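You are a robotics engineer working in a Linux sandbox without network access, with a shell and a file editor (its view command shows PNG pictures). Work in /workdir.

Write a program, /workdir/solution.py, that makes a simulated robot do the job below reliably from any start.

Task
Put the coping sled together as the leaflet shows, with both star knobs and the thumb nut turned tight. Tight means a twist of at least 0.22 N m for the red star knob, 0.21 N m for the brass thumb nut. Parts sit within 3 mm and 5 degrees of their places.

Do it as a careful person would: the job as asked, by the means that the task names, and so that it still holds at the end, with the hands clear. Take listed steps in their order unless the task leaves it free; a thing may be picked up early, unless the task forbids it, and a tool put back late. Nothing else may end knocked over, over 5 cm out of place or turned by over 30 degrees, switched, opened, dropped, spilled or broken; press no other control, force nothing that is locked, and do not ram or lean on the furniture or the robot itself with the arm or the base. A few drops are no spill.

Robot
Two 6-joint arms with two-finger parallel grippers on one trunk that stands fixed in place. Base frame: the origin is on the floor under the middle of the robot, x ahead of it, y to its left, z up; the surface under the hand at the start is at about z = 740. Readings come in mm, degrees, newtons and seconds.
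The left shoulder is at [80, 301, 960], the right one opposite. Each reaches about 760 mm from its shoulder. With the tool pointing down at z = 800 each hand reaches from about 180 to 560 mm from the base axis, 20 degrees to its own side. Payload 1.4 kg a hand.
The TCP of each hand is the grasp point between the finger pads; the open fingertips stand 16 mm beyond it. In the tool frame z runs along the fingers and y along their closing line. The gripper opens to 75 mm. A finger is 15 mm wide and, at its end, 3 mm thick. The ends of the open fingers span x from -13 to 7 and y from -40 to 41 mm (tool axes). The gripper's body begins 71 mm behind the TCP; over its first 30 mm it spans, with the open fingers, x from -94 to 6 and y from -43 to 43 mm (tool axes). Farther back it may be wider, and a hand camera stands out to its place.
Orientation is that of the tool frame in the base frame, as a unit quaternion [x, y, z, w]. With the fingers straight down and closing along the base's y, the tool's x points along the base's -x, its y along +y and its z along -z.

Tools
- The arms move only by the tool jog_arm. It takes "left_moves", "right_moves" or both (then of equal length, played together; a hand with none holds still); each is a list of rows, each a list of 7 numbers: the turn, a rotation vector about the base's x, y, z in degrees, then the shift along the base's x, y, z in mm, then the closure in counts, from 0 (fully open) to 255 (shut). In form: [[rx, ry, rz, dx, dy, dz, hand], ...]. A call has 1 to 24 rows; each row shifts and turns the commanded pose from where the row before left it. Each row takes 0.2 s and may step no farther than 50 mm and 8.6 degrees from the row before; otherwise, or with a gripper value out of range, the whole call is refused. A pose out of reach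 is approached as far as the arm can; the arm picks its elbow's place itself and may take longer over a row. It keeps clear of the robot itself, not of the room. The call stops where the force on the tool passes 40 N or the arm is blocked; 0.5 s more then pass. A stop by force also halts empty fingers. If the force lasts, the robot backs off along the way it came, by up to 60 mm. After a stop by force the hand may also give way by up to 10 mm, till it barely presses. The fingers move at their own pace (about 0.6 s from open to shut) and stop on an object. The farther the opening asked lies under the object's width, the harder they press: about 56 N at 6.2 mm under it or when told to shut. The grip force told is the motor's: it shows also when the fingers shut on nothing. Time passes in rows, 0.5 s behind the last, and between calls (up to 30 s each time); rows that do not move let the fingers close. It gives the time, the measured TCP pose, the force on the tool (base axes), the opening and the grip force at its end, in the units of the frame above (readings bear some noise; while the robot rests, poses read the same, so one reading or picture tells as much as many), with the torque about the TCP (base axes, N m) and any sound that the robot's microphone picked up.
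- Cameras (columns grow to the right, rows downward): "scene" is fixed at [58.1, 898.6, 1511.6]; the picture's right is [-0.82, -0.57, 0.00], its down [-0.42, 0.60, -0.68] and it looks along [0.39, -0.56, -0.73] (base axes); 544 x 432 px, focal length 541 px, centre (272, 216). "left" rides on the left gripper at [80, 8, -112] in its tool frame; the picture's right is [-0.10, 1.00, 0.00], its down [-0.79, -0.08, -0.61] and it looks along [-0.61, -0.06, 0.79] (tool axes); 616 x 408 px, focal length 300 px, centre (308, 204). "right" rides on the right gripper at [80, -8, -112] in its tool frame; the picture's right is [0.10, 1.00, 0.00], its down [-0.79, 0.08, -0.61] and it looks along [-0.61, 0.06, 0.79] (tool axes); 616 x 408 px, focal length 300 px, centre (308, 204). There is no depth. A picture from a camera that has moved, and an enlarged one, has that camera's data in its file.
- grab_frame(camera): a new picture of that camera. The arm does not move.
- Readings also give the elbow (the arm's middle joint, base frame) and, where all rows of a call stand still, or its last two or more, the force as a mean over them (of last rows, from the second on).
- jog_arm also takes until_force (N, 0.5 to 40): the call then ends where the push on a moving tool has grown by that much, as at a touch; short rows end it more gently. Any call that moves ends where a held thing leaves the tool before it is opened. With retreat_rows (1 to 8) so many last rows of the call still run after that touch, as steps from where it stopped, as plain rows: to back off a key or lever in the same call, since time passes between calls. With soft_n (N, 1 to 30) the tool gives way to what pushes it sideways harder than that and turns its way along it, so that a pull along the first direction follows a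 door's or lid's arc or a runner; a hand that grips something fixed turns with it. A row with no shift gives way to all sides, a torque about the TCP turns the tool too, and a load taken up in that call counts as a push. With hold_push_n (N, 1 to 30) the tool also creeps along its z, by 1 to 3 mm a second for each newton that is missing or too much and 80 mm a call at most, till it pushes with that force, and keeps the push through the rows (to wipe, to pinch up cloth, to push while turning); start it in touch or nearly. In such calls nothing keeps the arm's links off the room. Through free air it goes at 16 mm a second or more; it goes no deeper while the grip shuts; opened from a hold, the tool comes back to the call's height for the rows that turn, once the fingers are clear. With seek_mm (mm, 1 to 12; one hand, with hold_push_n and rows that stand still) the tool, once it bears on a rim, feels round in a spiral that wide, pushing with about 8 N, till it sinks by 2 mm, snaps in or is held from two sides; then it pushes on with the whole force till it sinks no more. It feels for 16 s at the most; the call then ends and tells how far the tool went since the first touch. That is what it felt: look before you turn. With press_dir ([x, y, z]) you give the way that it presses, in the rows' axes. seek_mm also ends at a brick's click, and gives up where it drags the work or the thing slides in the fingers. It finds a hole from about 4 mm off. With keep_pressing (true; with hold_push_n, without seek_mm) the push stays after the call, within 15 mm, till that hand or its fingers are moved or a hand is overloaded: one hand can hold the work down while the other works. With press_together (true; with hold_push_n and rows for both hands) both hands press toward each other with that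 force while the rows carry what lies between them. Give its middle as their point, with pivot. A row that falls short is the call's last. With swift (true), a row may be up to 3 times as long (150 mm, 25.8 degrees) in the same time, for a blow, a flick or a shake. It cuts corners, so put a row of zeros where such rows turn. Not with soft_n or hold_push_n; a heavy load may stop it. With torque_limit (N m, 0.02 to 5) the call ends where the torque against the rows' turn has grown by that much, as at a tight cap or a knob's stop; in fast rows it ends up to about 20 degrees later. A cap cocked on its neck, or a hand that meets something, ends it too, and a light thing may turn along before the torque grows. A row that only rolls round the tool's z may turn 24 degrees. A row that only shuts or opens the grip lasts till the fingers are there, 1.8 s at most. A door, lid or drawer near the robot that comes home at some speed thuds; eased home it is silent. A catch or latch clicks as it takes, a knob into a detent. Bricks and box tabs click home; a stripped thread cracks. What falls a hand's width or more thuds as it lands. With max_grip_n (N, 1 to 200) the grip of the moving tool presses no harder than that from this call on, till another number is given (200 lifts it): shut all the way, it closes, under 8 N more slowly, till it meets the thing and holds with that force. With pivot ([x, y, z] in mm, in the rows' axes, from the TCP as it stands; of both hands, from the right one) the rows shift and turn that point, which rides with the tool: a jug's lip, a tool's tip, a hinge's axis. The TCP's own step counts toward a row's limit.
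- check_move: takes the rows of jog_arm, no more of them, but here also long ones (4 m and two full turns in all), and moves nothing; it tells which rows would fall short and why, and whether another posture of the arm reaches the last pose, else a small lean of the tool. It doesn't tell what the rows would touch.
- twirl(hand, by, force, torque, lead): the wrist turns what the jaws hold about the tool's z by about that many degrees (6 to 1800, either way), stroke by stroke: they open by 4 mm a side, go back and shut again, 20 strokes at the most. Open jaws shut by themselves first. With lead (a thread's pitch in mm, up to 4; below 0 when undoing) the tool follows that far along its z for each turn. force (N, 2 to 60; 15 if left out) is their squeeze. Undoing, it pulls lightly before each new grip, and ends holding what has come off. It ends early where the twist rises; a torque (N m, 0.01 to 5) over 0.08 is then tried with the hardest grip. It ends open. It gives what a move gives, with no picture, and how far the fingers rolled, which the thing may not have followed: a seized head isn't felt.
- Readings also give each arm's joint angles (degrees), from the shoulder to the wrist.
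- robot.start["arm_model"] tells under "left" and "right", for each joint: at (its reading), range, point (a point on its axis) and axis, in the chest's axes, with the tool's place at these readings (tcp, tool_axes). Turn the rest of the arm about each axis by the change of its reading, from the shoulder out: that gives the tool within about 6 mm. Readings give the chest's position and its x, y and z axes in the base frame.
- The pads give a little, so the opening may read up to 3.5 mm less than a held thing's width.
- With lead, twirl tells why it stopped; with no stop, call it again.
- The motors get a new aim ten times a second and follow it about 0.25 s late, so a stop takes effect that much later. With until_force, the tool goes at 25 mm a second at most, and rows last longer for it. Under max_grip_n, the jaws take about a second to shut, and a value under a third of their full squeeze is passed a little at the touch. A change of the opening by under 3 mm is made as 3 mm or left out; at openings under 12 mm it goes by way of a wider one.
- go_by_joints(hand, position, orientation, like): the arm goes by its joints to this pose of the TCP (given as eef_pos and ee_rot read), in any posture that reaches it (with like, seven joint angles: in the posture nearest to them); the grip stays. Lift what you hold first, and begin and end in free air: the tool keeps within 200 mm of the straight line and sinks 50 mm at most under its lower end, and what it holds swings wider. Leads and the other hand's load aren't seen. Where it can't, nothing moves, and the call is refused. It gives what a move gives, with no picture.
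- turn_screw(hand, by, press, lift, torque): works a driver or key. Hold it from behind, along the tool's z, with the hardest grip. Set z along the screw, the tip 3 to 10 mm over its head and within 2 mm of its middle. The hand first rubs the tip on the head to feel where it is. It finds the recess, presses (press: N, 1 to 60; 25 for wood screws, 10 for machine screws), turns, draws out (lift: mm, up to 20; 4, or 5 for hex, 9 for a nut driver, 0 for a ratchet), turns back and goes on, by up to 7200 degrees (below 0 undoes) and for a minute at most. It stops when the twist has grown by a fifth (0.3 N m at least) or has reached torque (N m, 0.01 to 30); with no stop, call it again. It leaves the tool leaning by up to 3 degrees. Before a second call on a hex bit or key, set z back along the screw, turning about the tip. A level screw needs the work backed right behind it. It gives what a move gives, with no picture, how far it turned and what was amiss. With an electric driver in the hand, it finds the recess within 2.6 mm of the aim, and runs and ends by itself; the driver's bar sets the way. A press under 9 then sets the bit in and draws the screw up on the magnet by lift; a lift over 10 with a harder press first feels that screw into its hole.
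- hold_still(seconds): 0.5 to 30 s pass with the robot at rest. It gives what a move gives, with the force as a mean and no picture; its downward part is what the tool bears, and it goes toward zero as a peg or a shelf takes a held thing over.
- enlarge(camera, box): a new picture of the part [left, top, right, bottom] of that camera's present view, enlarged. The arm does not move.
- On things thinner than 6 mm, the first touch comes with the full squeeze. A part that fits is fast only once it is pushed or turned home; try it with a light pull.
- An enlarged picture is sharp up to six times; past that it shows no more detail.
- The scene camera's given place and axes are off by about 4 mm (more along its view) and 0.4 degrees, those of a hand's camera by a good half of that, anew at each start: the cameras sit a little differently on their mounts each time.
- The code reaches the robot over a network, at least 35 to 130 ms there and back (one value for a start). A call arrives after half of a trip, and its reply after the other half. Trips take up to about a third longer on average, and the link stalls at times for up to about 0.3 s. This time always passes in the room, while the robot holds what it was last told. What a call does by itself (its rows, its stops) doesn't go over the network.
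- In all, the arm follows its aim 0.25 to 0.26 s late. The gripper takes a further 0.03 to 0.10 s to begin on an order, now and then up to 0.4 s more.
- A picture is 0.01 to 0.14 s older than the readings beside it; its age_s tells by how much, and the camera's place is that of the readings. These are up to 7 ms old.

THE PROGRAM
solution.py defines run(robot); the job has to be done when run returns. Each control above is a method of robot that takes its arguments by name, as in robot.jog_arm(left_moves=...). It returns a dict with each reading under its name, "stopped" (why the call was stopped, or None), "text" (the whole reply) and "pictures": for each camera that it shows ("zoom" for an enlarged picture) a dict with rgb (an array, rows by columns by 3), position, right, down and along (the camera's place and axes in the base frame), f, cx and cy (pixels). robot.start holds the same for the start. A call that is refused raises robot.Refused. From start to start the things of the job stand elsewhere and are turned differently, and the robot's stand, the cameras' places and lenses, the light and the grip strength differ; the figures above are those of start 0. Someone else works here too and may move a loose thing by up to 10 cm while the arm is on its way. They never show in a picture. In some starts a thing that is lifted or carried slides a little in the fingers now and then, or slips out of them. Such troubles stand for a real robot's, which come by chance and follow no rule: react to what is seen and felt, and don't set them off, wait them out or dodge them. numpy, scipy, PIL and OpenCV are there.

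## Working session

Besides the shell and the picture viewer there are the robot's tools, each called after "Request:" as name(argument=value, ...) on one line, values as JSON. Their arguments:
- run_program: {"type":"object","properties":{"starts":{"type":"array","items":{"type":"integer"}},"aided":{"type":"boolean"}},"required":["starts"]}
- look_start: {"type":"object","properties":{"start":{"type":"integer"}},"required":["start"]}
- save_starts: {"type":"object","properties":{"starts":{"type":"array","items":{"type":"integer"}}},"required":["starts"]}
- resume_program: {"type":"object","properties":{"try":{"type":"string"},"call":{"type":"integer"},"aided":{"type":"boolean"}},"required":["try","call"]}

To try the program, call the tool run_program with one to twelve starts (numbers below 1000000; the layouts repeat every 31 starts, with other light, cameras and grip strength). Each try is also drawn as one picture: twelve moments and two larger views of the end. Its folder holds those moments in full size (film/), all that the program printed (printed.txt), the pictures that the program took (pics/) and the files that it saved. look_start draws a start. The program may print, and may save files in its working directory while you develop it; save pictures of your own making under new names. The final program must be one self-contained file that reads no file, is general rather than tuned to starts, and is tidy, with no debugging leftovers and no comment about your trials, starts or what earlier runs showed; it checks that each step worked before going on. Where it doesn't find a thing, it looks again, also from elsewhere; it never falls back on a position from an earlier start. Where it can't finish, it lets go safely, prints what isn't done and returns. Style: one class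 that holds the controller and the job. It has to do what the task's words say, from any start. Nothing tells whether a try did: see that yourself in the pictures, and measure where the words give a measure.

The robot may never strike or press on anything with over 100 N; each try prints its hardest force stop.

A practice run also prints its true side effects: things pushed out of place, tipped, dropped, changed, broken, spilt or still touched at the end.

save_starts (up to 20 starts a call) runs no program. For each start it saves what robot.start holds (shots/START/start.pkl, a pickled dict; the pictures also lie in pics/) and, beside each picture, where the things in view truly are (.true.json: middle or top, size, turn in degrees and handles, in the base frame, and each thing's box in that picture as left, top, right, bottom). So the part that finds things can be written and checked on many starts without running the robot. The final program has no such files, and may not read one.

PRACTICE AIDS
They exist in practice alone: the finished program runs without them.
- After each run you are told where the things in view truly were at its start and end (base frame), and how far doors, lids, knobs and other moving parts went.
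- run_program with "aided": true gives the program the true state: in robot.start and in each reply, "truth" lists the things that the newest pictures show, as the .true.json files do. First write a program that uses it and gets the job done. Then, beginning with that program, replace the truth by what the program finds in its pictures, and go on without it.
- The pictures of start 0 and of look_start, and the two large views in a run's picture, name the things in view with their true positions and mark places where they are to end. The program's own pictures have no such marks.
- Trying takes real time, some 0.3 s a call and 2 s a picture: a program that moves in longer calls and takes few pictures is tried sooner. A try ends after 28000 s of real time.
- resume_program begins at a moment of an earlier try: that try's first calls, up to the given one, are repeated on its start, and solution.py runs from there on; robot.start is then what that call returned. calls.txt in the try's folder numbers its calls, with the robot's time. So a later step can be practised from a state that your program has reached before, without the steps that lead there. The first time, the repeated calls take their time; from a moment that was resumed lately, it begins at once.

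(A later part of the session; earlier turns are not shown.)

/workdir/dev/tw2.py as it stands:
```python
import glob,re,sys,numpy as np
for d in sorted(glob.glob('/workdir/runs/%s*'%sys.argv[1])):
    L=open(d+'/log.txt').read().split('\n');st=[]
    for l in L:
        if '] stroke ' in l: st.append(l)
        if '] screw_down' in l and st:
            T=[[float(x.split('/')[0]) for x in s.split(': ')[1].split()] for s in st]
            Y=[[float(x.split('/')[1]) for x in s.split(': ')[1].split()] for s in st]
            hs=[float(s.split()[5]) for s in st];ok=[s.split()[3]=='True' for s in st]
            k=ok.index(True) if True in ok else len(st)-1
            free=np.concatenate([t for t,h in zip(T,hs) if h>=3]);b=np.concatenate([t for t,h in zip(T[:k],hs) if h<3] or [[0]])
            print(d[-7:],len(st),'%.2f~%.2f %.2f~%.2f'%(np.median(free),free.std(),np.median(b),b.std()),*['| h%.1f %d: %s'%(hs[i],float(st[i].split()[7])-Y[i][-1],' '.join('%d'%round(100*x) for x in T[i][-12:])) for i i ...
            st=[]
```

```bash
cd /workdir && wc -l src/*.py solution.py && python3 dev/build.py dev/spy.py dev/ck.py dev/trace.py dev/t22.py && python3 -m py_compile solution.py && echo built && cat dev/t22.py && cat src/u_job.py
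```

```text
   200 src/a_geom.py
   128 src/b_shape.py
   299 src/c_vis.py
   207 src/d_models.py
   170 src/m_motion.py
   127 src/n_sight.py
    91 src/o_plan.py
   117 src/p_survey.py
   120 src/q_grasp.py
   350 src/r_handle.py
   105 src/s_screw.py
    90 src/t_arrange.py
   102 src/u_job.py
  2106 solution.py
  4212 total
built
import traceback
def _loud(name):
    f=getattr(SledBuilder,name)
    def g(S):
        try: return f(S)
        except Exception: say(traceback.format_exc());raise
    setattr(SledBuilder,name,g)
_loud('assemble');_loud('withdraw')
def run(robot):
    if 'CK' in globals():
        S=resumed(robot);S.read(S.robot.hold_still(seconds=.5));S.steps=STEPS[sum(p.mounted for p in S.parts):]
        for arm in S.arms.values(): S.take_over(arm)
        while S.steps and S.mount(*S.steps[0]): S.steps.pop(0)
        S.withdraw()
    else:
        S=SledBuilder(Spy(robot));S.build()
    say('mounted',sum(p.mounted for p in S.parts),'left',len(S.steps),'cpu',round(_time.process_time()))

    # ------------------------------------------------------------ the job

    def look_round(self, stations):
        """Finds the base, the table and the parts; tells whether the base and every part were seen."""
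        views = self.survey(stations)
        if self.base:
            for view in views:
                self.fit_base([view])
        else:
            for arm in self.arms.values():
                arm.wood = wood_colour([arm.lens] + [view for view in views if view.arm is arm])
            views = [self.develop(view) for view in views]
            self.base = self.find_base(views)
            if not self.base:
                return False
            self.map_table(views)
        self.find_parts(views)
        self.find_board()
        return all(part.pose is not None for part in self.parts)

    def carry(self, way, seat=None):
        """Takes a part to a spot on the table or onto its seat; the hand is empty afterwards, however it went."""
        arm, part, done = self.arms[way.hand], way.part, False
        try:
            if self.take(way):
                way.tool = way.target @ grasp_on(part.kind, way.heading, way.tilt)
                done = self.thread_on(arm, seat) if way.seated else self.set_down(arm, way.target)
            part.moves += done
            if not done:
                self.failed.append(way.tool)
            if done and way.seated:
                self.let_go(arm, 30 if part.kind in THREADED else entries(seat)[0] + 20)
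            elif arm.held:
                self.put_by(arm, way)
        except InterruptedError:
            self.let_go(arm)
            done = way.seated and apart(part.pose, self.base_pose() @ seat) < 10
            if not done:
                part.pose[2, 3] = TABLE
                self.search(part)
        return done

    def mount(self, kind, seat):
        """One step of the leaflet; tells whether it is done."""
        surveys = 0
        for _ in range(16):
            way = self.choose(kind, seat)
            if way is None:
                if surveys == 2:
                    break
                self.look_round(STATIONS + MORE_STATIONS)
                surveys += 1
                continue
            part, place = way.part, nearest_twin(kind, seat, inv(self.base_pose()) @ way.target, seated=True)
            if self.carry(way, place) and way.seated:
                tight = kind not in THREADED or self.screw_down(part, place)
                if self.check_seat(part, place):
                    return tight or self.screw_down(part, place)
                if kind in THREADED and part.level:
                    return self.screw_down(part, place) and self.check_seat(part, place)
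        return False

    def assemble(self):
        """Goes through the steps that are left, as long as each of them works."""
        for arm in self.arms.values():
            self.take_over(arm)
        if not self.look_round(STATIONS):
            self.look_round(STATIONS + MORE_STATIONS)
        if self.base and len(self.steps) == len(STEPS):
            self.arrange()
        while self.base and self.steps and self.mount(*self.steps[0]):
            self.steps.pop(0)

    def withdraw(self):
        """Lets go of everything and takes the hands clear."""
        for arm in self.arms.values():
            if not arm.parked:
                self.take_over(arm)
                if arm.held:
                    with suppress(InterruptedError):
                        self.lay_down(arm)
                arm.held = None
                self.fingers(arm, min(arm.width + 14, 75))
                self.park(arm)

    def build(self):
        """Does the job, taking it up again after a fault, and reports how far it got."""
        for _ in range(3):
            try:
                try:
                    self.assemble()
                finally:
                    self.withdraw()
                break
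            except Exception as fault:
                print("Interrupted:", repr(fault))
        print("Not done: " + ", ".join(kind.name for kind, _ in self.steps) if self.steps else "The sled is put together.")


def run(robot):
    SledBuilder(robot).build()
```

```bash
cd /workdir && cat src/m_motion.py
```

```text
class SledBuilder:
    """The controller of both arms and the job that they do."""

    def __init__(self, robot):
        self.robot = robot
        self.arms = {}
        for i, (hand, side) in enumerate(SIDE.items()):
            lens = read_picture(robot.start["pictures"][hand])
            mount = inv(tool_reading(robot.start, hand)) @ lens.pose
            self.arms[hand] = Record(
                name=hand, root=shift(60, side * 300, 960), lens=lens, told_mount=mount, mount=mount,
                wood=wood_colour([lens]), closure=0, held=None, parked=False, way=np.zeros(6),
                friction=np.c_[np.zeros(6), FRICTION], doubt=np.tile(np.eye(2) * 0.09, (6, 1, 1)),
                errors=3 + len(ERROR_MEAN) * i + np.arange(len(ERROR_MEAN)))
        self.parts = [Record(kind=kind, pose=None, level=0.0, spread=None, in_camera=None, mounted=False, seat=None, moves=0)
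                      for kind, _ in STEPS]
        self.base, self.table, self.fixtures = False, None, {"trunk": (on_table(0, 0), TRUNK_SKIN)}
        self.steps, self.failed = list(STEPS), []
        self.read(robot.start)
        self.state = np.r_[np.zeros(3), ERROR_MEAN, ERROR_MEAN]
        self.covariance = np.diag(np.r_[60, 60, 10, ERROR_SPREAD, ERROR_SPREAD] ** 2)
        for arm in self.arms.values():
            self.trust_start(arm)

    # ------------------------------------------------------------ readings and their errors

    def read(self, reply):
        for hand, arm in self.arms.items():
            j, s = reply[hand + "_joint angles"], SIDE[hand]
            arm.q = refine(arm.root, [-s * j[0], j[1], j[3], j[4], s * (j[5] - 90), s * j[6]], tool_reading(reply, hand))
            arm.width = reply[hand + "_width"]
            arm.force = np.array(reply[hand + "_contact_force"])
        return reply

    def correction(self, arm, q, way, state=None):
        """What the links' true angles have beyond the motors' readings: offset, play and sag."""
        errors = (self.state if state is None else state)[arm.errors]
        load = weight_on_joints(q)
        return errors[:6] - errors[6:12] * way + np.array([0, errors[12] * load[0], 0, errors[13] * load[1], 0, 0])

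    def root(self, arm, state=None):
        errors = (self.state if state is None else state)[arm.errors]
        return arm.root @ from_vector(np.r_[errors[14:16], 0, errors[16:]])

    def true_pose(self, arm, q, way, state=None):
        return forward(self.root(arm, state), q + self.correction(arm, q, way, state))

    def angles(self, arm):
        return arm.q + self.correction(arm, arm.q, arm.way)

    def tool(self, arm):
        return self.true_pose(arm, arm.q, arm.way)

    def rates(self, arm, function):
        """How a function of the state changes with the base's pose and with an arm's errors."""
        here = function(self.state)
        rates = np.zeros((len(here), len(self.state)))
        for i in (0, 1, 2, *arm.errors):
            rates[:, i] = (function(self.state + 0.01 * np.eye(len(self.state))[i]) - here) / 0.01
        return rates

    def update(self, rates, surprise, spread, left):
        """Corrects the state by a measurement that had that spread beforehand and has that much left."""
        gain = self.covariance @ rates.T @ inv(spread)
        self.state = self.state + gain @ surprise
        self.covariance = self.covariance - gain @ (spread - left) @ gain.T

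    def trust_start(self, arm):
        """In its start posture an arm's grasp point is close to where it is read."""
        def miss(state):
            return gap(forward(arm.root, arm.q), self.true_pose(arm, arm.q, arm.way, state))[3:]

        rates = self.rates(arm, miss)
        self.update(rates, -miss(self.state), rates @ self.covariance @ rates.T + np.eye(3) * 2 ** 2, 0)

    def solve(self, arm, pose):
        """True joint angles for a tool pose, or None where the motors cannot get there."""
        angles = inverse(self.root(arm), pose)
        return angles if angles is not None and self.room_in_joints(arm, angles) > 0 else None

    def room_in_joints(self, arm, angles):
        q = angles - self.state[arm.errors[:6]]
        return np.minimum(q - JOINT_LOW, JOINT_HIGH - q).min()

    # ------------------------------------------------------------ motion

    def take_over(self, arm):
        """Makes the robot's commanded pose a known one: the pose that is read."""
        pose, q, s = forward(arm.root, arm.q), arm.q, SIDE[arm.name]
        arm.command = q.copy()
        with suppress(self.robot.Refused):
            self.read(self.robot.go_by_joints(
                hand=arm.name, position=pose[:3, 3].tolist(),
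                orientation=Rotation.from_matrix(pose[:3, :3]).as_quat().tolist(),
                like=[float(a) for a in (-s * q[0], q[1], 0, q[2], q[3], 90 + s * q[4], s * q[5])]))

    def play(self, arm, commands, hold=0, **options):
        """Sends joint commands as rows; tells whether they all ran."""
        rows, scale = [], 3 if options.get("swift") else 1
        for command in commands:
            start = arm.command
            step = gap(forward(arm.root, start), forward(arm.root, command))
            count = int(max(norm(step[:3]) / 8.2, norm(step[3:]) / 47) / scale) + 1
            poses = [forward(arm.root, q) for q in np.linspace(start, command, count + 1)]
            rows += [[*map(float, gap(a, b)), arm.closure] for a, b in zip(poses, poses[1:])]
            arm.command = command
        rows += [[0.0] * 6 + [arm.closure]] * hold
        for i in range(0, len(rows), 24):
            reply = self.read(self.robot.jog_arm(**{arm.name + "_moves": rows[i:i + 24]}, **options))
            dropped = arm.held and arm.width < arm.held.kind.width / 2
            if dropped or reply["stopped"] or "out of reach" in reply["text"]:
                self.take_over(arm)
                if dropped:
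                    raise InterruptedError(f"the {arm.held.kind.name} has slipped out")
                return False
        return True

    def drive(self, arm, path, pace=1.0, hold=1, free=True, bearing=0.0, **options):
        """Follows true joint angles, bearing down with so many N.

        Each motor is led by as much as its friction takes; idle ones are left slack.
        """
        before, here, way = arm.q, self.angles(arm), np.zeros(6)
        commands, command, travel = [], arm.q + self.trail(arm, arm.q, 0, bearing), np.zeros(6)
        for angles in timed(arm.root, [here, *path], pace):
            moving = np.abs(angles - here) > 0.04
            travel = np.where(moving & (np.sign(angles - here) != way), 0, travel) + np.abs(angles - here) * moving
            way, here = np.where(moving, np.sign(angles - here), way), np.where(moving, angles, here)
            led = here - self.correction(arm, here, way) + self.trail(arm, here, way, bearing)
            command = np.where(moving, led, command).clip(JOINT_LOW - LEAD_ROOM, JOINT_HIGH + LEAD_ROOM)
            commands.append(command)
        done = self.play(arm, commands, hold, **options)
        change = arm.q - before
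        arm.way = np.where(travel > 1, way, (arm.way + change / ERROR_MEAN[6:12]).clip(-1, 1))
        self.age_calibration(arm, np.abs(change))
        if done and free:
            astray = np.abs(arm.command - arm.q - self.trail(arm, arm.q, way, 0))[way != 0].max(initial=0) > ASTRAY
            self.learn_friction(arm, np.abs(change), way)
            if astray:
                self.take_over(arm)
        return done

    @staticmethod
    def trail(arm, q, way, bearing):
        """How far the joints stay behind their commands when they slide that way and the hand bears down."""
        loaded = -bearing * np.degrees(jacobian(arm.root, q)[5]) / 1000 / STIFFNESS if bearing else 0
        return loaded + arm.friction[:, 0] + arm.friction[:, 1] * friction_scale(q) * way

    def learn_friction(self, arm, change, way):
        """Updates each joint's bias and friction from how far it rests behind its command."""
        for j in np.flatnonzero(way):
            doubt = arm.doubt[j] + np.eye(2) * (0.05 ** 2 + min(change[j] * 0.008, 0.15) ** 2)
            h = np.array([1, way[j] * friction_scale(arm.q)[j]])
            gain = doubt @ h / (h @ doubt @ h + (0.17 if change[j] > 0.08 else 0.05) ** 2)
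            arm.friction[j] += gain * np.clip(arm.command[j] - arm.q[j] - h @ arm.friction[j], -0.7, 0.7)
            arm.friction[j] = arm.friction[j].clip((-1.5, 0.15), (1.5, 3.0))
            arm.doubt[j] = doubt - np.outer(gain, h @ doubt)

    def age_calibration(self, arm, moved):
        offsets = arm.errors[:6]
        self.covariance[offsets, offsets] += np.minimum(0.02 + 0.003 * moved, 0.08) ** 2

    def fingers(self, arm, opening):
        """Opens to that many mm, or shuts."""
        arm.closure = closure_for(opening)
        for _ in range(3):
            if self.play(arm, [], hold=1 if opening else 2):
                break
```

Request:
run_program(starts=[167,159,164,16,17,18,19,20])

```text
start 167: the program ran to its end; ended at 1879 s after 1242 calls; force stops 1, the hardest at 40 N; side effects: none; picture: runs/055_start167/film.png
truly, at the start (base frame, mm): green sled base middle [442.0, 99.0, 787.0], turned 99.0 degrees; cherry fence block middle [401.0, 324.0, 749.0], turned 2.0 degrees; black spacer middle [407.0, -78.0, 747.0], turned 172.0 degrees; thick steel washer middle [476.0, -144.0, 759.0], turned -87.0 degrees; cherry fence block middle [594.0, 92.0, 749.0], turned 3.0 degrees; black spacer middle [666.0, -241.0, 747.0], turned -46.0 degrees; thick steel washer middle [480.0, -204.0, 759.0], turned -87.0 degrees; blue clamp bar middle [523.0, 472.0, 745.0], turned 25.0 degrees; walnut grip middle [471.0, -354.0, 775.0], turned 138.0 degrees; orange chip guard middle [623.0, 353.0, 761.0], turned -21.0 degrees; red star knob middle [578.0, -78.0, 752.0], turned -73.0 degrees; red star knob middle [563.0, -155.0, 752.0], turned -20.0 degrees; brass thumb nut middle [565.0, -221.0, 748.0], turned 167.0 degrees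; peg board middle [478.0, -174.0, 751.0], turned -87.0 degrees
truly, at the end (base frame, mm): green sled base middle [485.0, 118.0, 787.0], turned 100.0 degrees; cherry fence block middle [514.0, 27.0, 761.0], turned 100.0 degrees; thick steel washer middle [514.0, 27.0, 796.0], turned -125.0 degrees; cherry fence block middle [497.0, 120.0, 761.0], turned 100.0 degrees; thick steel washer middle [497.0, 121.0, 796.0], turned -90.0 degrees; blue clamp bar middle [506.0, 74.0, 789.0], turned -80.0 degrees; walnut grip middle [491.0, 199.0, 787.0], turned -140.0 degrees; orange chip guard middle [425.0, 107.0, 773.0], turned 100.0 degrees; red star knob middle [497.0, 120.0, 811.0], turned -8.0 degrees; red star knob middle [514.0, 27.0, 811.0], turned -63.0 degrees; brass thumb nut middle [491.0, 199.0, 830.0], turned -99.0 degrees; peg board middle [476.0, -174.0, 751.0], turned -86.0 degrees
mounted 12 left 0 cpu 217

start 159: the program ran to its end; ended at 1646 s after 1099 calls; force stops 0; side effects: none; picture: runs/055_start159/film.png
truly, at the start (base frame, mm): green sled base middle [504.0, 78.0, 787.0], turned -109.0 degrees; cherry fence block middle [347.0, 251.0, 749.0], turned 173.0 degrees; black spacer middle [357.0, -105.0, 747.0], turned -65.0 degrees; thick steel washer middle [585.0, -125.0, 759.0], turned -96.0 degrees; cherry fence block middle [456.0, 289.0, 749.0], turned -31.0 degrees; black spacer middle [339.0, 44.0, 747.0], turned -18.0 degrees; thick steel washer middle [579.0, -185.0, 759.0], turned -96.0 degrees; blue clamp bar middle [396.0, 417.0, 745.0], turned -18.0 degrees; walnut grip middle [513.0, -199.0, 775.0], turned -99.0 degrees; orange chip guard middle [612.0, 412.0, 761.0], turned 61.0 degrees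; red star knob middle [609.0, -290.0, 752.0], turned 125.0 degrees; red star knob middle [418.0, -112.0, 752.0], turned -116.0 degrees; brass thumb nut middle [411.0, -210.0, 748.0], turned 23.0 degrees
truly, at the end (base frame, mm): green sled base middle [438.0, 77.0, 787.0], turned -97.0 degrees; cherry fence block middle [426.0, 78.0, 761.0], turned 82.0 degrees; thick steel washer middle [425.0, 79.0, 796.0], turned -58.0 degrees; cherry fence block middle [438.0, 172.0, 761.0], turned -97.0 degrees; thick steel washer middle [438.0, 172.0, 796.0], turned -129.0 degrees; blue clamp bar middle [432.0, 125.0, 789.0], turned -97.0 degrees; walnut grip middle [409.0, 2.0, 787.0], turned -48.0 degrees; orange chip guard middle [499.0, 69.0, 773.0], turned -97.0 degrees; red star knob middle [426.0, 78.0, 811.0], turned 120.0 degrees; red star knob middle [438.0, 172.0, 811.0], turned -58.0 degrees; brass thumb nut middle [408.0, 2.0, 830.0], turned -26.0 degrees; red rosette middle [265.0, -860.0, 753.0], turned -180.0 degrees
mounted 12 left 0 cpu 179

start 164: the program ran to its end; ended at 1820 s after 1193 calls; force stops 0; side effects: none; picture: runs/055_start164/film.png
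truly, at the start (base frame, mm): green sled base middle [552.0, 105.0, 787.0], turned -84.0 degrees; cherry fence block middle [540.0, 328.0, 749.0], turned 59.0 degrees; black spacer middle [483.0, -260.0, 747.0], turned -96.0 degrees; thick steel washer middle [503.0, -92.0, 759.0], turned -55.0 degrees; cherry fence block middle [432.0, -5.0, 749.0], turned 179.0 degrees; black spacer middle [397.0, -130.0, 747.0], turned -47.0 degrees; thick steel washer middle [538.0, -141.0, 759.0], turned -55.0 degrees; blue clamp bar middle [503.0, 498.0, 745.0], turned 58.0 degrees; walnut grip middle [777.0, -162.0, 775.0], turned -140.0 degrees; orange chip guard middle [412.0, 213.0, 761.0], turned -107.0 degrees; red star knob middle [371.0, -42.0, 752.0], turned -79.0 degrees; red star knob middle [713.0, -235.0, 752.0], turned 77.0 degrees; brass thumb nut middle [427.0, -234.0, 748.0], turned -132.0 degrees; peg board middle [521.0, -116.0, 751.0], turned -55.0 degrees
truly, at the end (base frame, mm): green sled base middle [468.0, 159.0, 787.0], turned -88.0 degrees; cherry fence block middle [453.0, 254.0, 761.0], turned 92.0 degrees; black spacer middle [456.0, 159.0, 777.0], turned -81.0 degrees; cherry fence block middle [456.0, 159.0, 761.0], turned 91.0 degrees; thick steel washer middle [455.0, 159.0, 796.0], turned -69.0 degrees; blue clamp bar middle [455.0, 206.0, 789.0], turned -89.0 degrees; walnut grip middle [450.0, 80.0, 787.0], turned -82.0 degrees; orange chip guard middle [530.0, 161.0, 773.0], turned -88.0 degrees; red star knob middle [453.0, 254.0, 811.0], turned -80.0 degrees; red star knob middle [456.0, 159.0, 811.0], turned 71.0 degrees; brass thumb nut middle [450.0, 81.0, 830.0], turned -153.0 degrees
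mounted 12 left 0 cpu 244

start 16: the program ran to its end; ended at 1640 s after 1126 calls; force stops 1, the hardest at 40 N; side effects: none; picture: runs/055_start16/film.png
truly, at the start (base frame, mm): green sled base middle [521.0, -3.0, 787.0], turned 88.0 degrees; cherry fence block middle [403.0, 346.0, 749.0], turned -62.0 degrees; black spacer middle [376.0, 8.0, 747.0], turned -99.0 degrees; thick steel washer middle [556.0, -192.0, 759.0], turned -114.0 degrees; cherry fence block middle [401.0, 199.0, 749.0], turned 40.0 degrees; black spacer middle [364.0, 48.0, 747.0], turned -175.0 degrees; thick steel washer middle [532.0, -247.0, 759.0], turned -114.0 degrees; blue clamp bar middle [549.0, 229.0, 745.0], turned -70.0 degrees; walnut grip middle [574.0, -380.0, 775.0], turned -96.0 degrees; orange chip guard middle [617.0, 276.0, 761.0], turned 90.0 degrees; red star knob middle [368.0, -80.0, 752.0], turned -28.0 degrees; red star knob middle [400.0, -229.0, 752.0], turned -48.0 degrees; brass thumb nut middle [464.0, -167.0, 748.0], turned 174.0 degrees; peg board middle [544.0, -219.0, 751.0], turned -114.0 degrees
truly, at the end (base frame, mm): green sled base middle [508.0, -1.0, 787.0], turned 84.0 degrees; cherry fence block middle [520.0, -2.0, 761.0], turned -96.0 degrees; black spacer middle [521.0, -2.0, 777.0], turned -75.0 degrees; thick steel washer middle [520.0, -3.0, 796.0], turned -120.0 degrees; cherry fence block middle [510.0, -96.0, 761.0], turned -96.0 degrees; thick steel washer middle [510.0, -96.0, 796.0], turned -136.0 degrees; blue clamp bar middle [515.0, -49.0, 789.0], turned -97.0 degrees; orange chip guard middle [447.0, 5.0, 773.0], turned 84.0 degrees; red star knob middle [520.0, -2.0, 815.0],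 turned -165.0 degrees; red star knob middle [510.0, -97.0, 811.0], turned -5.0 degrees; brass thumb nut middle [464.0, -167.0, 748.0], turned 174.0 degrees; peg board middle [542.0, -219.0, 751.0], turned -115.0 degrees; leaflet middle [749.0, 33.0, 873.0], turned -91.0 degrees
Traceback (most recent call last):
  File "solution.py", line 2254, in g
    try: return f(S)
                ~^^^
  File "solution.py", line 2076, in assemble
    while self.base and self.steps and self.mount(*self.steps[0]):
                                       ~~~~~~~~~~^^^^^^^^^^^^^^^^
  File "solution.py", line 2222, in mount
    save_ck(S,kind.name.split()[-1]);r=_mount(S,kind,seat);print('[%d %.0fs] mount %s %s'%(S.robot.n,S.robot.clock,kind.name,r));return r
                                       ~~~~~~^^^^^^^^^^^^^
  File "solution.py", line 2062, in mount
    if self.check_seat(part, place):
       ~~~~~~~~~~~~~~~^^^^^^^^^^^^^
  File "solution.py", line 2157, in g
    t=time.process_time();r=f(S,*a,**k)
                            ~^^^^^^^^^^
  File "solution.py", line 1808, in check_seat
    self.search(part)
    ~~~~~~~~~~~^^^^^^
  File "solution.py", line 2157, in g
    t=time.process_time();r=f(S,*a,**k)
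                            ~^^^^^^^^^^
  File "solution.py", line 1271, in search
    if not any(part in self.notice(view) for view in self.views_of(part.pose[:3, 3], 290)):
                                                                   ~~~~~~~~~^^^^^^^
TypeError: 'NoneType' object is not subscriptable

mounted 9 left 3 cpu 298

start 17: the program ran to its end; ended at 1670 s after 1108 calls; force stops 0; side effects: none; picture: runs/055_start17/film.png
truly, at the start (base frame, mm): green sled base middle [436.0, 137.0, 787.0], turned 91.0 degrees; cherry fence block middle [290.0, 252.0, 749.0], turned 15.0 degrees; black spacer middle [544.0, -124.0, 747.0], turned 111.0 degrees; thick steel washer middle [461.0, -80.0, 759.0], turned -117.0 degrees; cherry fence block middle [398.0, 366.0, 749.0], turned 0.0 degrees; black spacer middle [329.0, -114.0, 747.0], turned 4.0 degrees; thick steel washer middle [434.0, -134.0, 759.0], turned -117.0 degrees; blue clamp bar middle [408.0, 526.0, 745.0], turned -6.0 degrees; walnut grip middle [563.0, -230.0, 775.0], turned 40.0 degrees; orange chip guard middle [523.0, 426.0, 761.0], turned 101.0 degrees; red star knob middle [550.0, -312.0, 752.0], turned -106.0 degrees; red star knob middle [299.0, -58.0, 752.0], turned -13.0 degrees; brass thumb nut middle [408.0, -222.0, 748.0], turned 109.0 degrees; peg board middle [447.0, -107.0, 751.0], turned -117.0 degrees; leaflet middle [674.0, 187.0, 873.0], turned -93.0 degrees
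truly, at the end (base frame, mm): green sled base middle [464.0, 123.0, 787.0], turned 91.0 degrees; cherry fence block middle [476.0, 123.0, 761.0], turned 91.0 degrees; thick steel washer middle [477.0, 29.0, 796.0], turned -117.0 degrees; cherry fence block middle [477.0, 28.0, 761.0], turned -89.0 degrees; blue clamp bar middle [477.0, 76.0, 789.0], turned -89.0 degrees; walnut grip middle [482.0, 201.0, 787.0], turned 143.0 degrees; orange chip guard middle [402.0, 122.0, 773.0], turned 91.0 degrees; red star knob middle [476.0, 123.0, 811.0], turned -18.0 degrees; red star knob middle [477.0, 28.0, 811.0], turned 16.0 degrees; brass thumb nut middle [483.0, 201.0, 830.0], turned 85.0 degrees; red rosette middle [215.0, -810.0, 753.0], turned -180.0 degrees; notched maple strip middle [145.0, -830.0, 749.0], turned -90.0 degrees; notched maple strip middle [100.0, -830.0, 749.0], turned -90.0 degrees
mounted 12 left 0 cpu 175

start 18: the program ran to its end; ended at 1665 s after 1083 calls; force stops 0; side effects: none; picture: runs/055_start18/film.png
truly, at the start (base frame, mm): green sled base middle [529.0, 185.0, 787.0], turned 102.0 degrees; cherry fence block middle [419.0, 424.0, 749.0], turned 109.0 degrees; black spacer middle [336.0, -131.0, 747.0], turned -125.0 degrees; thick steel washer middle [464.0, -113.0, 759.0], turned -108.0 degrees; cherry fence block middle [619.0, 434.0, 749.0], turned -65.0 degrees; black spacer middle [355.0, 69.0, 747.0], turned 161.0 degrees; thick steel washer middle [445.0, -170.0, 759.0], turned -108.0 degrees; blue clamp bar middle [455.0, 493.0, 745.0], turned -7.0 degrees; walnut grip middle [463.0, -15.0, 775.0], turned 127.0 degrees; orange chip guard middle [358.0, 284.0, 761.0], turned -103.0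 degrees; red star knob middle [561.0, -50.0, 752.0], turned 19.0 degrees; red star knob middle [550.0, -310.0, 752.0], turned -160.0 degrees; brass thumb nut middle [397.0, 136.0, 748.0], turned 87.0 degrees; peg board middle [455.0, -141.0, 751.0], turned -108.0 degrees
truly, at the end (base frame, mm): green sled base middle [495.0, 236.0, 787.0], turned 88.0 degrees; cherry fence block middle [506.0, 235.0, 761.0], turned -92.0 degrees; walnut grip middle [518.0, 313.0, 787.0], turned 155.0 degrees; orange chip guard middle [433.0, 239.0, 773.0], turned 88.0 degrees; red star knob middle [507.0, 236.0, 811.0], turned -116.0 degrees; brass thumb nut middle [518.0, 313.0, 830.0], turned 46.0 degrees; red rosette middle [265.0, -810.0, 753.0], turned 180.0 degrees; notched maple strip middle [195.0, -830.0, 749.0], turned -90.0 degrees; notched maple strip middle [150.0, -830.0, 749.0], turned -90.0 degrees; notched maple strip middle [105.0, -830.0, 749.0], turned -89.0 degrees
mounted 12 left 0 cpu 162

start 19: the program ran to its end; ended at 1870 s after 1180 calls; force stops 0; side effects: none; picture: runs/055_start19/film.png
truly, at the start (base frame, mm): green sled base middle [555.0, 35.0, 787.0], turned -86.0 degrees; cherry fence block middle [364.0, 65.0, 749.0], turned -4.0 degrees; black spacer middle [442.0, -57.0, 747.0], turned -42.0 degrees; thick steel washer middle [550.0, -202.0, 759.0], turned -88.0 degrees; cherry fence block middle [429.0, 105.0, 749.0], turned -173.0 degrees; black spacer middle [634.0, -185.0, 747.0], turned 125.0 degrees; thick steel washer middle [552.0, -262.0, 759.0], turned -88.0 degrees; blue clamp bar middle [570.0, 263.0, 745.0], turned 102.0 degrees; walnut grip middle [621.0, -362.0, 775.0], turned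 1.0 degrees; orange chip guard middle [506.0, 404.0, 761.0], turned -164.0 degrees; red star knob middle [448.0, -197.0, 752.0], turned -86.0 degrees; red star knob middle [707.0, -170.0, 752.0], turned -132.0 degrees; brass thumb nut middle [392.0, -53.0, 748.0], turned 43.0 degrees
truly, at the end (base frame, mm): green sled base middle [467.0, 162.0, 787.0], turned -90.0 degrees; cherry fence block middle [455.0, 162.0, 761.0], turned 90.0 degrees; thick steel washer middle [454.0, 162.0, 796.0], turned -105.0 degrees; cherry fence block middle [454.0, 257.0, 761.0], turned -90.0 degrees; black spacer middle [455.0, 162.0, 777.0], turned 129.0 degrees; blue clamp bar middle [454.0, 209.0, 789.0], turned 90.0 degrees; walnut grip middle [447.0, 84.0, 787.0], turned 41.0 degrees; orange chip guard middle [528.0, 162.0, 773.0], turned -90.0 degrees; red star knob middle [455.0, 257.0, 811.0], turned -137.0 degrees; red star knob middle [455.0, 162.0, 811.0], turned -111.0 degrees; brass thumb nut middle [447.0, 84.0, 830.0], turned 39.0 degrees
truly, parts that move: third cupboard door turns from 0 (shut) to 105 (open) degrees: 0 at the start, 0 to 0 on the way, 0 at the end
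mounted 12 left 0 cpu 222

start 20: the program ran to its end; ended at 1778 s after 1194 calls; force stops 0; side effects: none; picture: runs/055_start20/film.png
truly, at the start (base frame, mm): green sled base middle [477.0, 4.0, 787.0], turned -93.0 degrees; cherry fence block middle [330.0, 92.0, 749.0], turned 174.0 degrees; black spacer middle [481.0, -252.0, 747.0], turned -37.0 degrees; thick steel washer middle [537.0, -180.0, 759.0], turned -90.0 degrees; cherry fence block middle [452.0, 195.0, 749.0], turned -118.0 degrees; black spacer middle [384.0, -290.0, 747.0], turned -149.0 degrees; thick steel washer middle [537.0, -240.0, 759.0], turned -90.0 degrees; blue clamp bar middle [417.0, 392.0, 745.0], turned -24.0 degrees; walnut grip middle [617.0, -295.0, 775.0], turned -121.0 degrees; orange chip guard middle [550.0, 289.0, 761.0], turned 20.0 degrees; red star knob middle [415.0, -204.0, 752.0], turned -46.0 degrees; red star knob middle [345.0, -96.0, 752.0], turned -55.0 degrees; brass thumb nut middle [380.0, -365.0, 748.0], turned -79.0 degrees
truly, at the end (base frame, mm): green sled base middle [455.0, 74.0, 787.0], turned -93.0 degrees; cherry fence block middle [443.0, 74.0, 761.0], turned -93.0 degrees; black spacer middle [443.0, 74.0, 777.0], turned 7.0 degrees; thick steel washer middle [442.0, 74.0, 796.0], turned -66.0 degrees; cherry fence block middle [448.0, 169.0, 761.0], turned -93.0 degrees; thick steel washer middle [448.0, 169.0, 796.0], turned -74.0 degrees; blue clamp bar middle [445.0, 121.0, 789.0], turned -92.0 degrees; walnut grip middle [432.0, -3.0, 787.0], turned -96.0 degrees; orange chip guard middle [516.0, 71.0, 773.0], turned -93.0 degrees; red star knob middle [443.0, 74.0, 811.0], turned -106.0 degrees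; red star knob middle [448.0, 169.0, 811.0], turned -12.0 degrees; brass thumb nut middle [431.0, -3.0, 830.0], turned 13.0 degrees
mounted 12 left 0 cpu 196
```

```bash
cd /workdir && python3 dev/sm.py 055 | grep -E "^==|OUT|:F|search|NONE|put_by|review|stopped|~ ~|RE[0-9]" | cut -c1-400; cat dev/lg.py; python3 dev/tw2.py 055
```

```text
== 055_start159 <37 look_round True [508.  78. 251.] > <37 plan_slide [ 12. -60.   0.] 0 parts> <51 search_base True [454.8  80.5 -98.2]> <51 slide_base True [454.8  80.5 -98.2] wanted [448.  78.] -97> <51 plan_slide [0. 0. 0.] 0 parts>
180 222s spacer l t15 c2.9 | RE192:True calls 9 miss [-1.1 -3.1 -1.3] H194:1.00/1.00 [0.8, 2.4, 0.4] a3 in low 0.9 seat T -0.0 -0.2 0.5
316 368s washer l t15 c2.4 | L325:0.50/0.42 [4.9, 1.5, -5.4] L328:0.50/0.49 [3.8, -0.1, -4.7] L330:0.44/0.29 [3.0, 1.7, -4.0] RE330:True calls 9 miss [-1.5  1.5  1. ] a3 in low 1.0 seat T -0.5 0.2 -0.0
== 055_start16 <38 look_round True [521.  -5.  88.] > <38 plan_slide [ -0. -40.   0.] 0 parts> <51 search_base True [482.6  -6.2  87.9]> <51 slide_base True [482.6  -6.2  87.9] wanted [481.  -5.] 88> <51 plan_slide [0. 0. 0.] 0 parts>
51 91s guard l t35k15 c13.1 | L58:0.49/0.19 [0.2, -0.5, -3.2] L63:0.52/0.22 [1.4, -0.3, 0.5] L68:0.46/0.16 [1.2, 2.5, -7.0] L71:0.49/0.19 [1.0, -0.2, -3.5] RE72:False calls 16 miss  <75 search chip guard [601. 279. 728.]> take75:F
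75 153s guard l t15 c6.3 | L79:0.18/0.16 [13.9, 1.7, 2.0] <81 search chip guard [619. 277. 743.]> take81:F
81 165s guard l t25k15 c16.5 | {#89 jog_arm: stops so far: 1, the hardest at 40 N / stopped in row 5 (left hand): the forc} RE96:False calls 12 miss  <96 route None> <96 route None> <96 route None> <96 route None> <96 route None> <96 route None> <96 route None> <96 route None> <96 route None> <96 search chip guard False> take96:F
96 182s NONE chip guard | <152 look_round True [482.  -6.  88.] >
220 367s block r t15 c2.9 | RE234:True calls 9 miss [2.8 0.6 1. ] a4 in low 0.3 seat T 0.5 0.4 0.7
267 417s block l t15 c7.5 | a9 in ~ ~ ~ low 0.1 seat T -0.0 -0.3 0.3
781 1126s knob r t25 c6.5 | a3 in right 15 492 294 4 h0 7.6 I875:None sh 0.07/0.06 n 5 d [ 0.   0.1 -2.1  0.2  0.  -0.3] <875 route None> <875 route None> <875 route None> <875 route None> <875 route None> <875 route None> <875 route None> <875 route None> <875 route None> <875 route None> <875 route None> <875 route None> <886 review None> screw False 5 strokes 2 stops h 5.4  316 0.10/310 0.46/30
988 1467s NONE star knob | <989 route None> <989 route None> <989 route None> <989 route None> <989 route None> <989 route None> <989 route None> <989 route None> <989 route None> <989 route None> <989 route None> <989 route None> <989 route None> <989 route None> <989 route None> <989 route None> <989 route None> <989 route None> <989 route None> <989 route None> <989 route None> <989 route None>
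1031 1546s NONE star knob | <1032 route None> <1032 route None> <1032 route None> <1034 route None> <1034 route None> <1034 route None> <1036 route None> <1036 route None> <1036 route None> <1038 route None> <1038 route None> <1038 route None> <1040 route None> <1040 route None> <1040 route None> <1052 route None> <1052 route None> <1052 route None> <1064 route None> <1064 route None> <1064 route 
1084 1624s NONE star knob | mount1084:F <1086 route None> <1086 route None> <1086 route None> {Not done: star knob, walnut grip, thumb nut} {mounted 9 left 3 cpu 298}
== 055_start164 <37 look_round True [558. 108. 275.] > <37 plan_slide [  0. -80.  60.] 2 parts>
58 97s guard l t15 c8.7 relay | take63:F <63 plan_slide [  0. -80.  60.] 1 parts>
63 112s guard l t15 c9.3 relay | <84 plan_slide [  0. -80.  60.] 0 parts> <96 search_base True [479.7 165.1 -85.7]> <96 slide_base True [479.7 165.1 -85.7] wanted [478. 168.] -85> <96 plan_slide [0. 0. 0.] 0 parts>
== 055_start167 <39 look_round True [443. 101.  99.] > <39 plan_slide [-0.  0.  0.] 0 parts>
148 179s block l t35 c8.4 | RE163:True calls 11 miss [-2.5  2.7 -0.3] B174:0.46 <176 search_base True [442.5 100.9  99.1]> a5 in low -0.7 seat T 0.0 0.4 0.7
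345 390s washer r t15 c4.5 | RE364:True calls 14 miss [ 0.3 -0.7  0.9] a8 in low 1.6 seat T 0.0 -0.3 0.5
420 472s washer l t15 c2.3 | L427:0.46/0.47 [0.9, 0.4, -3.2] L429:0.40/0.42 [-0.2, 1.0, -2.2] L432:0.54/0.46 [1.6, -0.1, -3.5] L434:0.48/0.36 [1.2, 0.1, -3.9] L437:0.44/0.38 [3.1, -2.3, -4.6] L439:0.40/0.41 [3.4, 0.7, -3.7] RE439:True calls 14 miss [ 0.6 -0.3  2.2] a3 in low 0.1 seat T -0.1 0.6 0.2
462 517s knob r t15 c4.7 | RE481:True calls 14 miss [2.5 2.4 2.9] a4 in right 15 498 294 3.9 h0 7.5 {#689 jog_arm: stops so far: 1, the hardest at 40 N / stopped in row 4 (right hand): the fo} I693:None sh 0.08/0.09 n 4 d [  0.   -0.1 -10.1  -0.3  -0.1  -0.8] <697 review [ 0.13 -0.06 -0.11  0.01 -0.07 -0.76]> left 15 426 234 5.1 screw True 13 strokes 5 stops h -0.2  385 0.30/381 0.38/377 0.43/374 
== 055_start17 <37 look_round True [440. 136.  90.] > <37 plan_slide [0. 0. 0.] 0 parts>
205 250s spacer l t15 c2.7 | take209:F
209 260s spacer l t15 c2.8 | take211:F
== 055_start18 <37 look_round True [532. 189. 102.] > <37 plan_slide [-12. -20.  60.] 0 parts> <51 search_base True [516.5 244.7  92. ]> <51 slide_base True [516.5 244.7  92. ] wanted [512. 249.] 90> <51 plan_slide [0. 0. 0.] 0 parts>
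289 333s washer l t25 c5.2 | RE301:True calls 9 miss [ 2.3 -0.6  1.3] a4 in low 1.9 seat T -0.0 -0.2 1.6
327 371s washer l t35 c7.4 | RE339:True calls 9 miss [ 0.1 -0.5  0.8] a3 in low 2.5 seat T 0.1 0.3 1.1
362 408s knob l t35 c8.1 | RE374:True calls 9 miss [ 0.2 -0.3 -0.5] a3 in left 15 444 240 3.9 h0 8.1 screw True 13 strokes 0 stops h -0.3  403 0.24/389 0.35/386 0.46/383 seat T -0.5 -0.5 0.7
== 055_start19 <37 look_round True [559.  40. 274.] > <37 plan_slide [  0. -60. 140.] 2 parts>
60 96s bar l t25 c17.3 relay | <81 plan_slide [  0. -80. 140.] 0 parts> <93 search_base True [483.3 173.5 -86.8]> <93 slide_base True [483.3 173.5 -86.8] wanted [479. 180.] -86> <93 plan_slide [0. 0. 0.] 0 parts>
93 152s guard l t5 c8.3 | take95:F
131 194s block l t15 c2.4 | a5 in ~ ~ low -1.3 seat T 0.4 0.2 0.3
180 246s block l t15 c2.8 | H189:1.00/1.00 [0.0, -2.6, 0.1] a4 in ~ ~ low 0.0 seat T -0.4 0.0 0.2
226 298s spacer l t15 c3.0 | RE238:True calls 9 miss [-1.9  0.3 -0.6] a4 in low 0.1 seat T -0.1 -0.4 0.7
321 412s bar l t25 c4.5 | RE333:True calls 9 miss [-2.6 -4.4 -0.3] H335:1.00/0.99 [0.7, 3.1, 0.3] a4 in low 0.0 seat T 0.2 -0.6 0.3
415 531s washer r t15 c9.0 relay | RE429:True calls 9 miss [-4.8 -1.3 -0.6]
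693 1007s knob r t50 c26.0 relay | L702:0.75/0.83 [-0.9, -0.6, -0.2] RE707:True calls 9 miss [ 1.4 -0.9 -0.3] H710:0.77/0.83 [-1.0, 1.2, 0.5]
938 1446s grip r t35 c13.0 | a5 in ~ ~ low -0.5 seat T 0.2 0.3 1.0
== 055_start20 <37 look_round True [484.   8. 268.] > <37 plan_slide [  0. -40.  80.] 1 parts>
37 43s block l t15 c7.8 relay | <60 plan_slide [  0. -40.  80.] 0 parts> <72 search_base True [445.2  83.1 -93.2]> <72 slide_base True [445.2  83.1 -93.2] wanted [444.  88.] -92> <72 plan_slide [-0.  0.  0.] 0 parts>
72 122s guard l t15 c3.1 | a5 in ~ ~ low 3.2 seat T 0.3 -0.9 0.8
916 1335s grip r t25 c5.7 | take921:F
import sys,re
run,a,b=sys.argv[1],int(sys.argv[2]),int(sys.argv[3]);n=0
for l in open(f'/workdir/runs/{run}/log.txt'):
    m=re.match(r'\[(\d+) |\s+#(\d+) ',l)
    if m: n=int(m[1] or m[2])
    if a<=n<=b and not re.search(r'\] (check_seat|mount) ',l) and not re.search(r'stops so far: \d+, the hardest at \d+ N$',l.strip()):
        print(re.sub(r' +',' ',re.sub(r'\| sh.*','',l.strip()).replace('measure_',''))[:170])
tart159 13 0.06~0.04 0.07~0.05 | h-0.5 9: 20 41 46 T
tart159 13 0.07~0.05 0.08~0.04 | h0.7 174: 3 10 6 9 8 11 6 9 11 16 38 47 | h0.2 6: 28 50 T
tart159 12 0.04~0.04 0.02~0.03 | h1.2 145: 3 4 5 15 25 34 36 29 27 37 39 48 | h0.3 5: 46 58 T
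start16 13 0.06~0.04 0.07~0.04 | h-0.1 35: 5 25 27 35 33 43 49 T
start16 5 0.07~0.15 0.00~0.00 | h5.4 175: 4 6 6 9 9 10 46 53 F
tart164 13 0.08~0.03 0.05~0.04 | h0.2 176: 6 7 5 8 11 10 20 22 19 31 36 44 | h-0.5 6: 40 54 T
tart164 13 0.05~0.05 0.05~0.04 | h-0.3 20: 15 33 47 T
tart164 12 0.06~0.03 0.04~0.03 | h1.3 89: 9 5 2 12 25 29 37 48 | h0.5 5: 53 59 T
tart167 13 0.04~0.03 0.04~0.09 | h-0.2 31: 9 21 29 30 38 43 T
tart167 13 0.04~0.05 0.01~0.04 | h0.4 21: 30 21 32 36 38 49 T
tart167 12 0.04~0.03 0.02~0.03 | h0.6 80: 1 2 0 2 7 33 37 44 | h-0.2 22: 27 21 14 20 34 45 T
start17 13 0.05~0.04 0.02~0.04 | h0.5 24: 12 31 44 44 T
start17 13 0.06~0.04 0.03~0.03 | h0.3 32: 9 24 30 35 34 44 T
start17 12 0.03~0.03 -0.01~0.03 | h0.0 136: 0 3 3 2 2 0 -4 0 9 28 34 43 | h-0.0 18: 42 28 20 44 49 T
start18 13 0.08~0.05 0.07~0.05 | h-0.3 38: 8 16 24 35 46 T
start18 13 0.05~0.03 0.04~0.08 | h-0.3 5: 43 48 T
start18 12 0.01~0.03 0.02~0.02 | h-0.5 131: 3 1 -1 0 0 0 1 5 16 37 49 | h0.4 20: 7 54 52 T
start19 13 0.09~0.04 0.03~0.05 | h-0.9 20: 10 31 45 T
start19 13 0.07~0.04 0.04~0.05 | h-0.4 19: 16 35 51 T
start19 12 0.04~0.04 0.04~0.02 | h1.1 137: 5 4 3 2 -1 2 3 7 17 37 41 | h0.0 6: 44 39 T
start20 13 0.07~0.04 0.02~0.04 | h-0.3 31: 3 21 32 33 35 47 T
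start20 13 0.04~0.04 0.01~0.07 | h0.7 6: 33 50 T
start20 13 0.03~0.03 0.03~0.03 | h-0.2 72: 4 2 7 20 22 31 24 15 31 36 45 | h-0.2 17: 25 21 29 46 54 T
```

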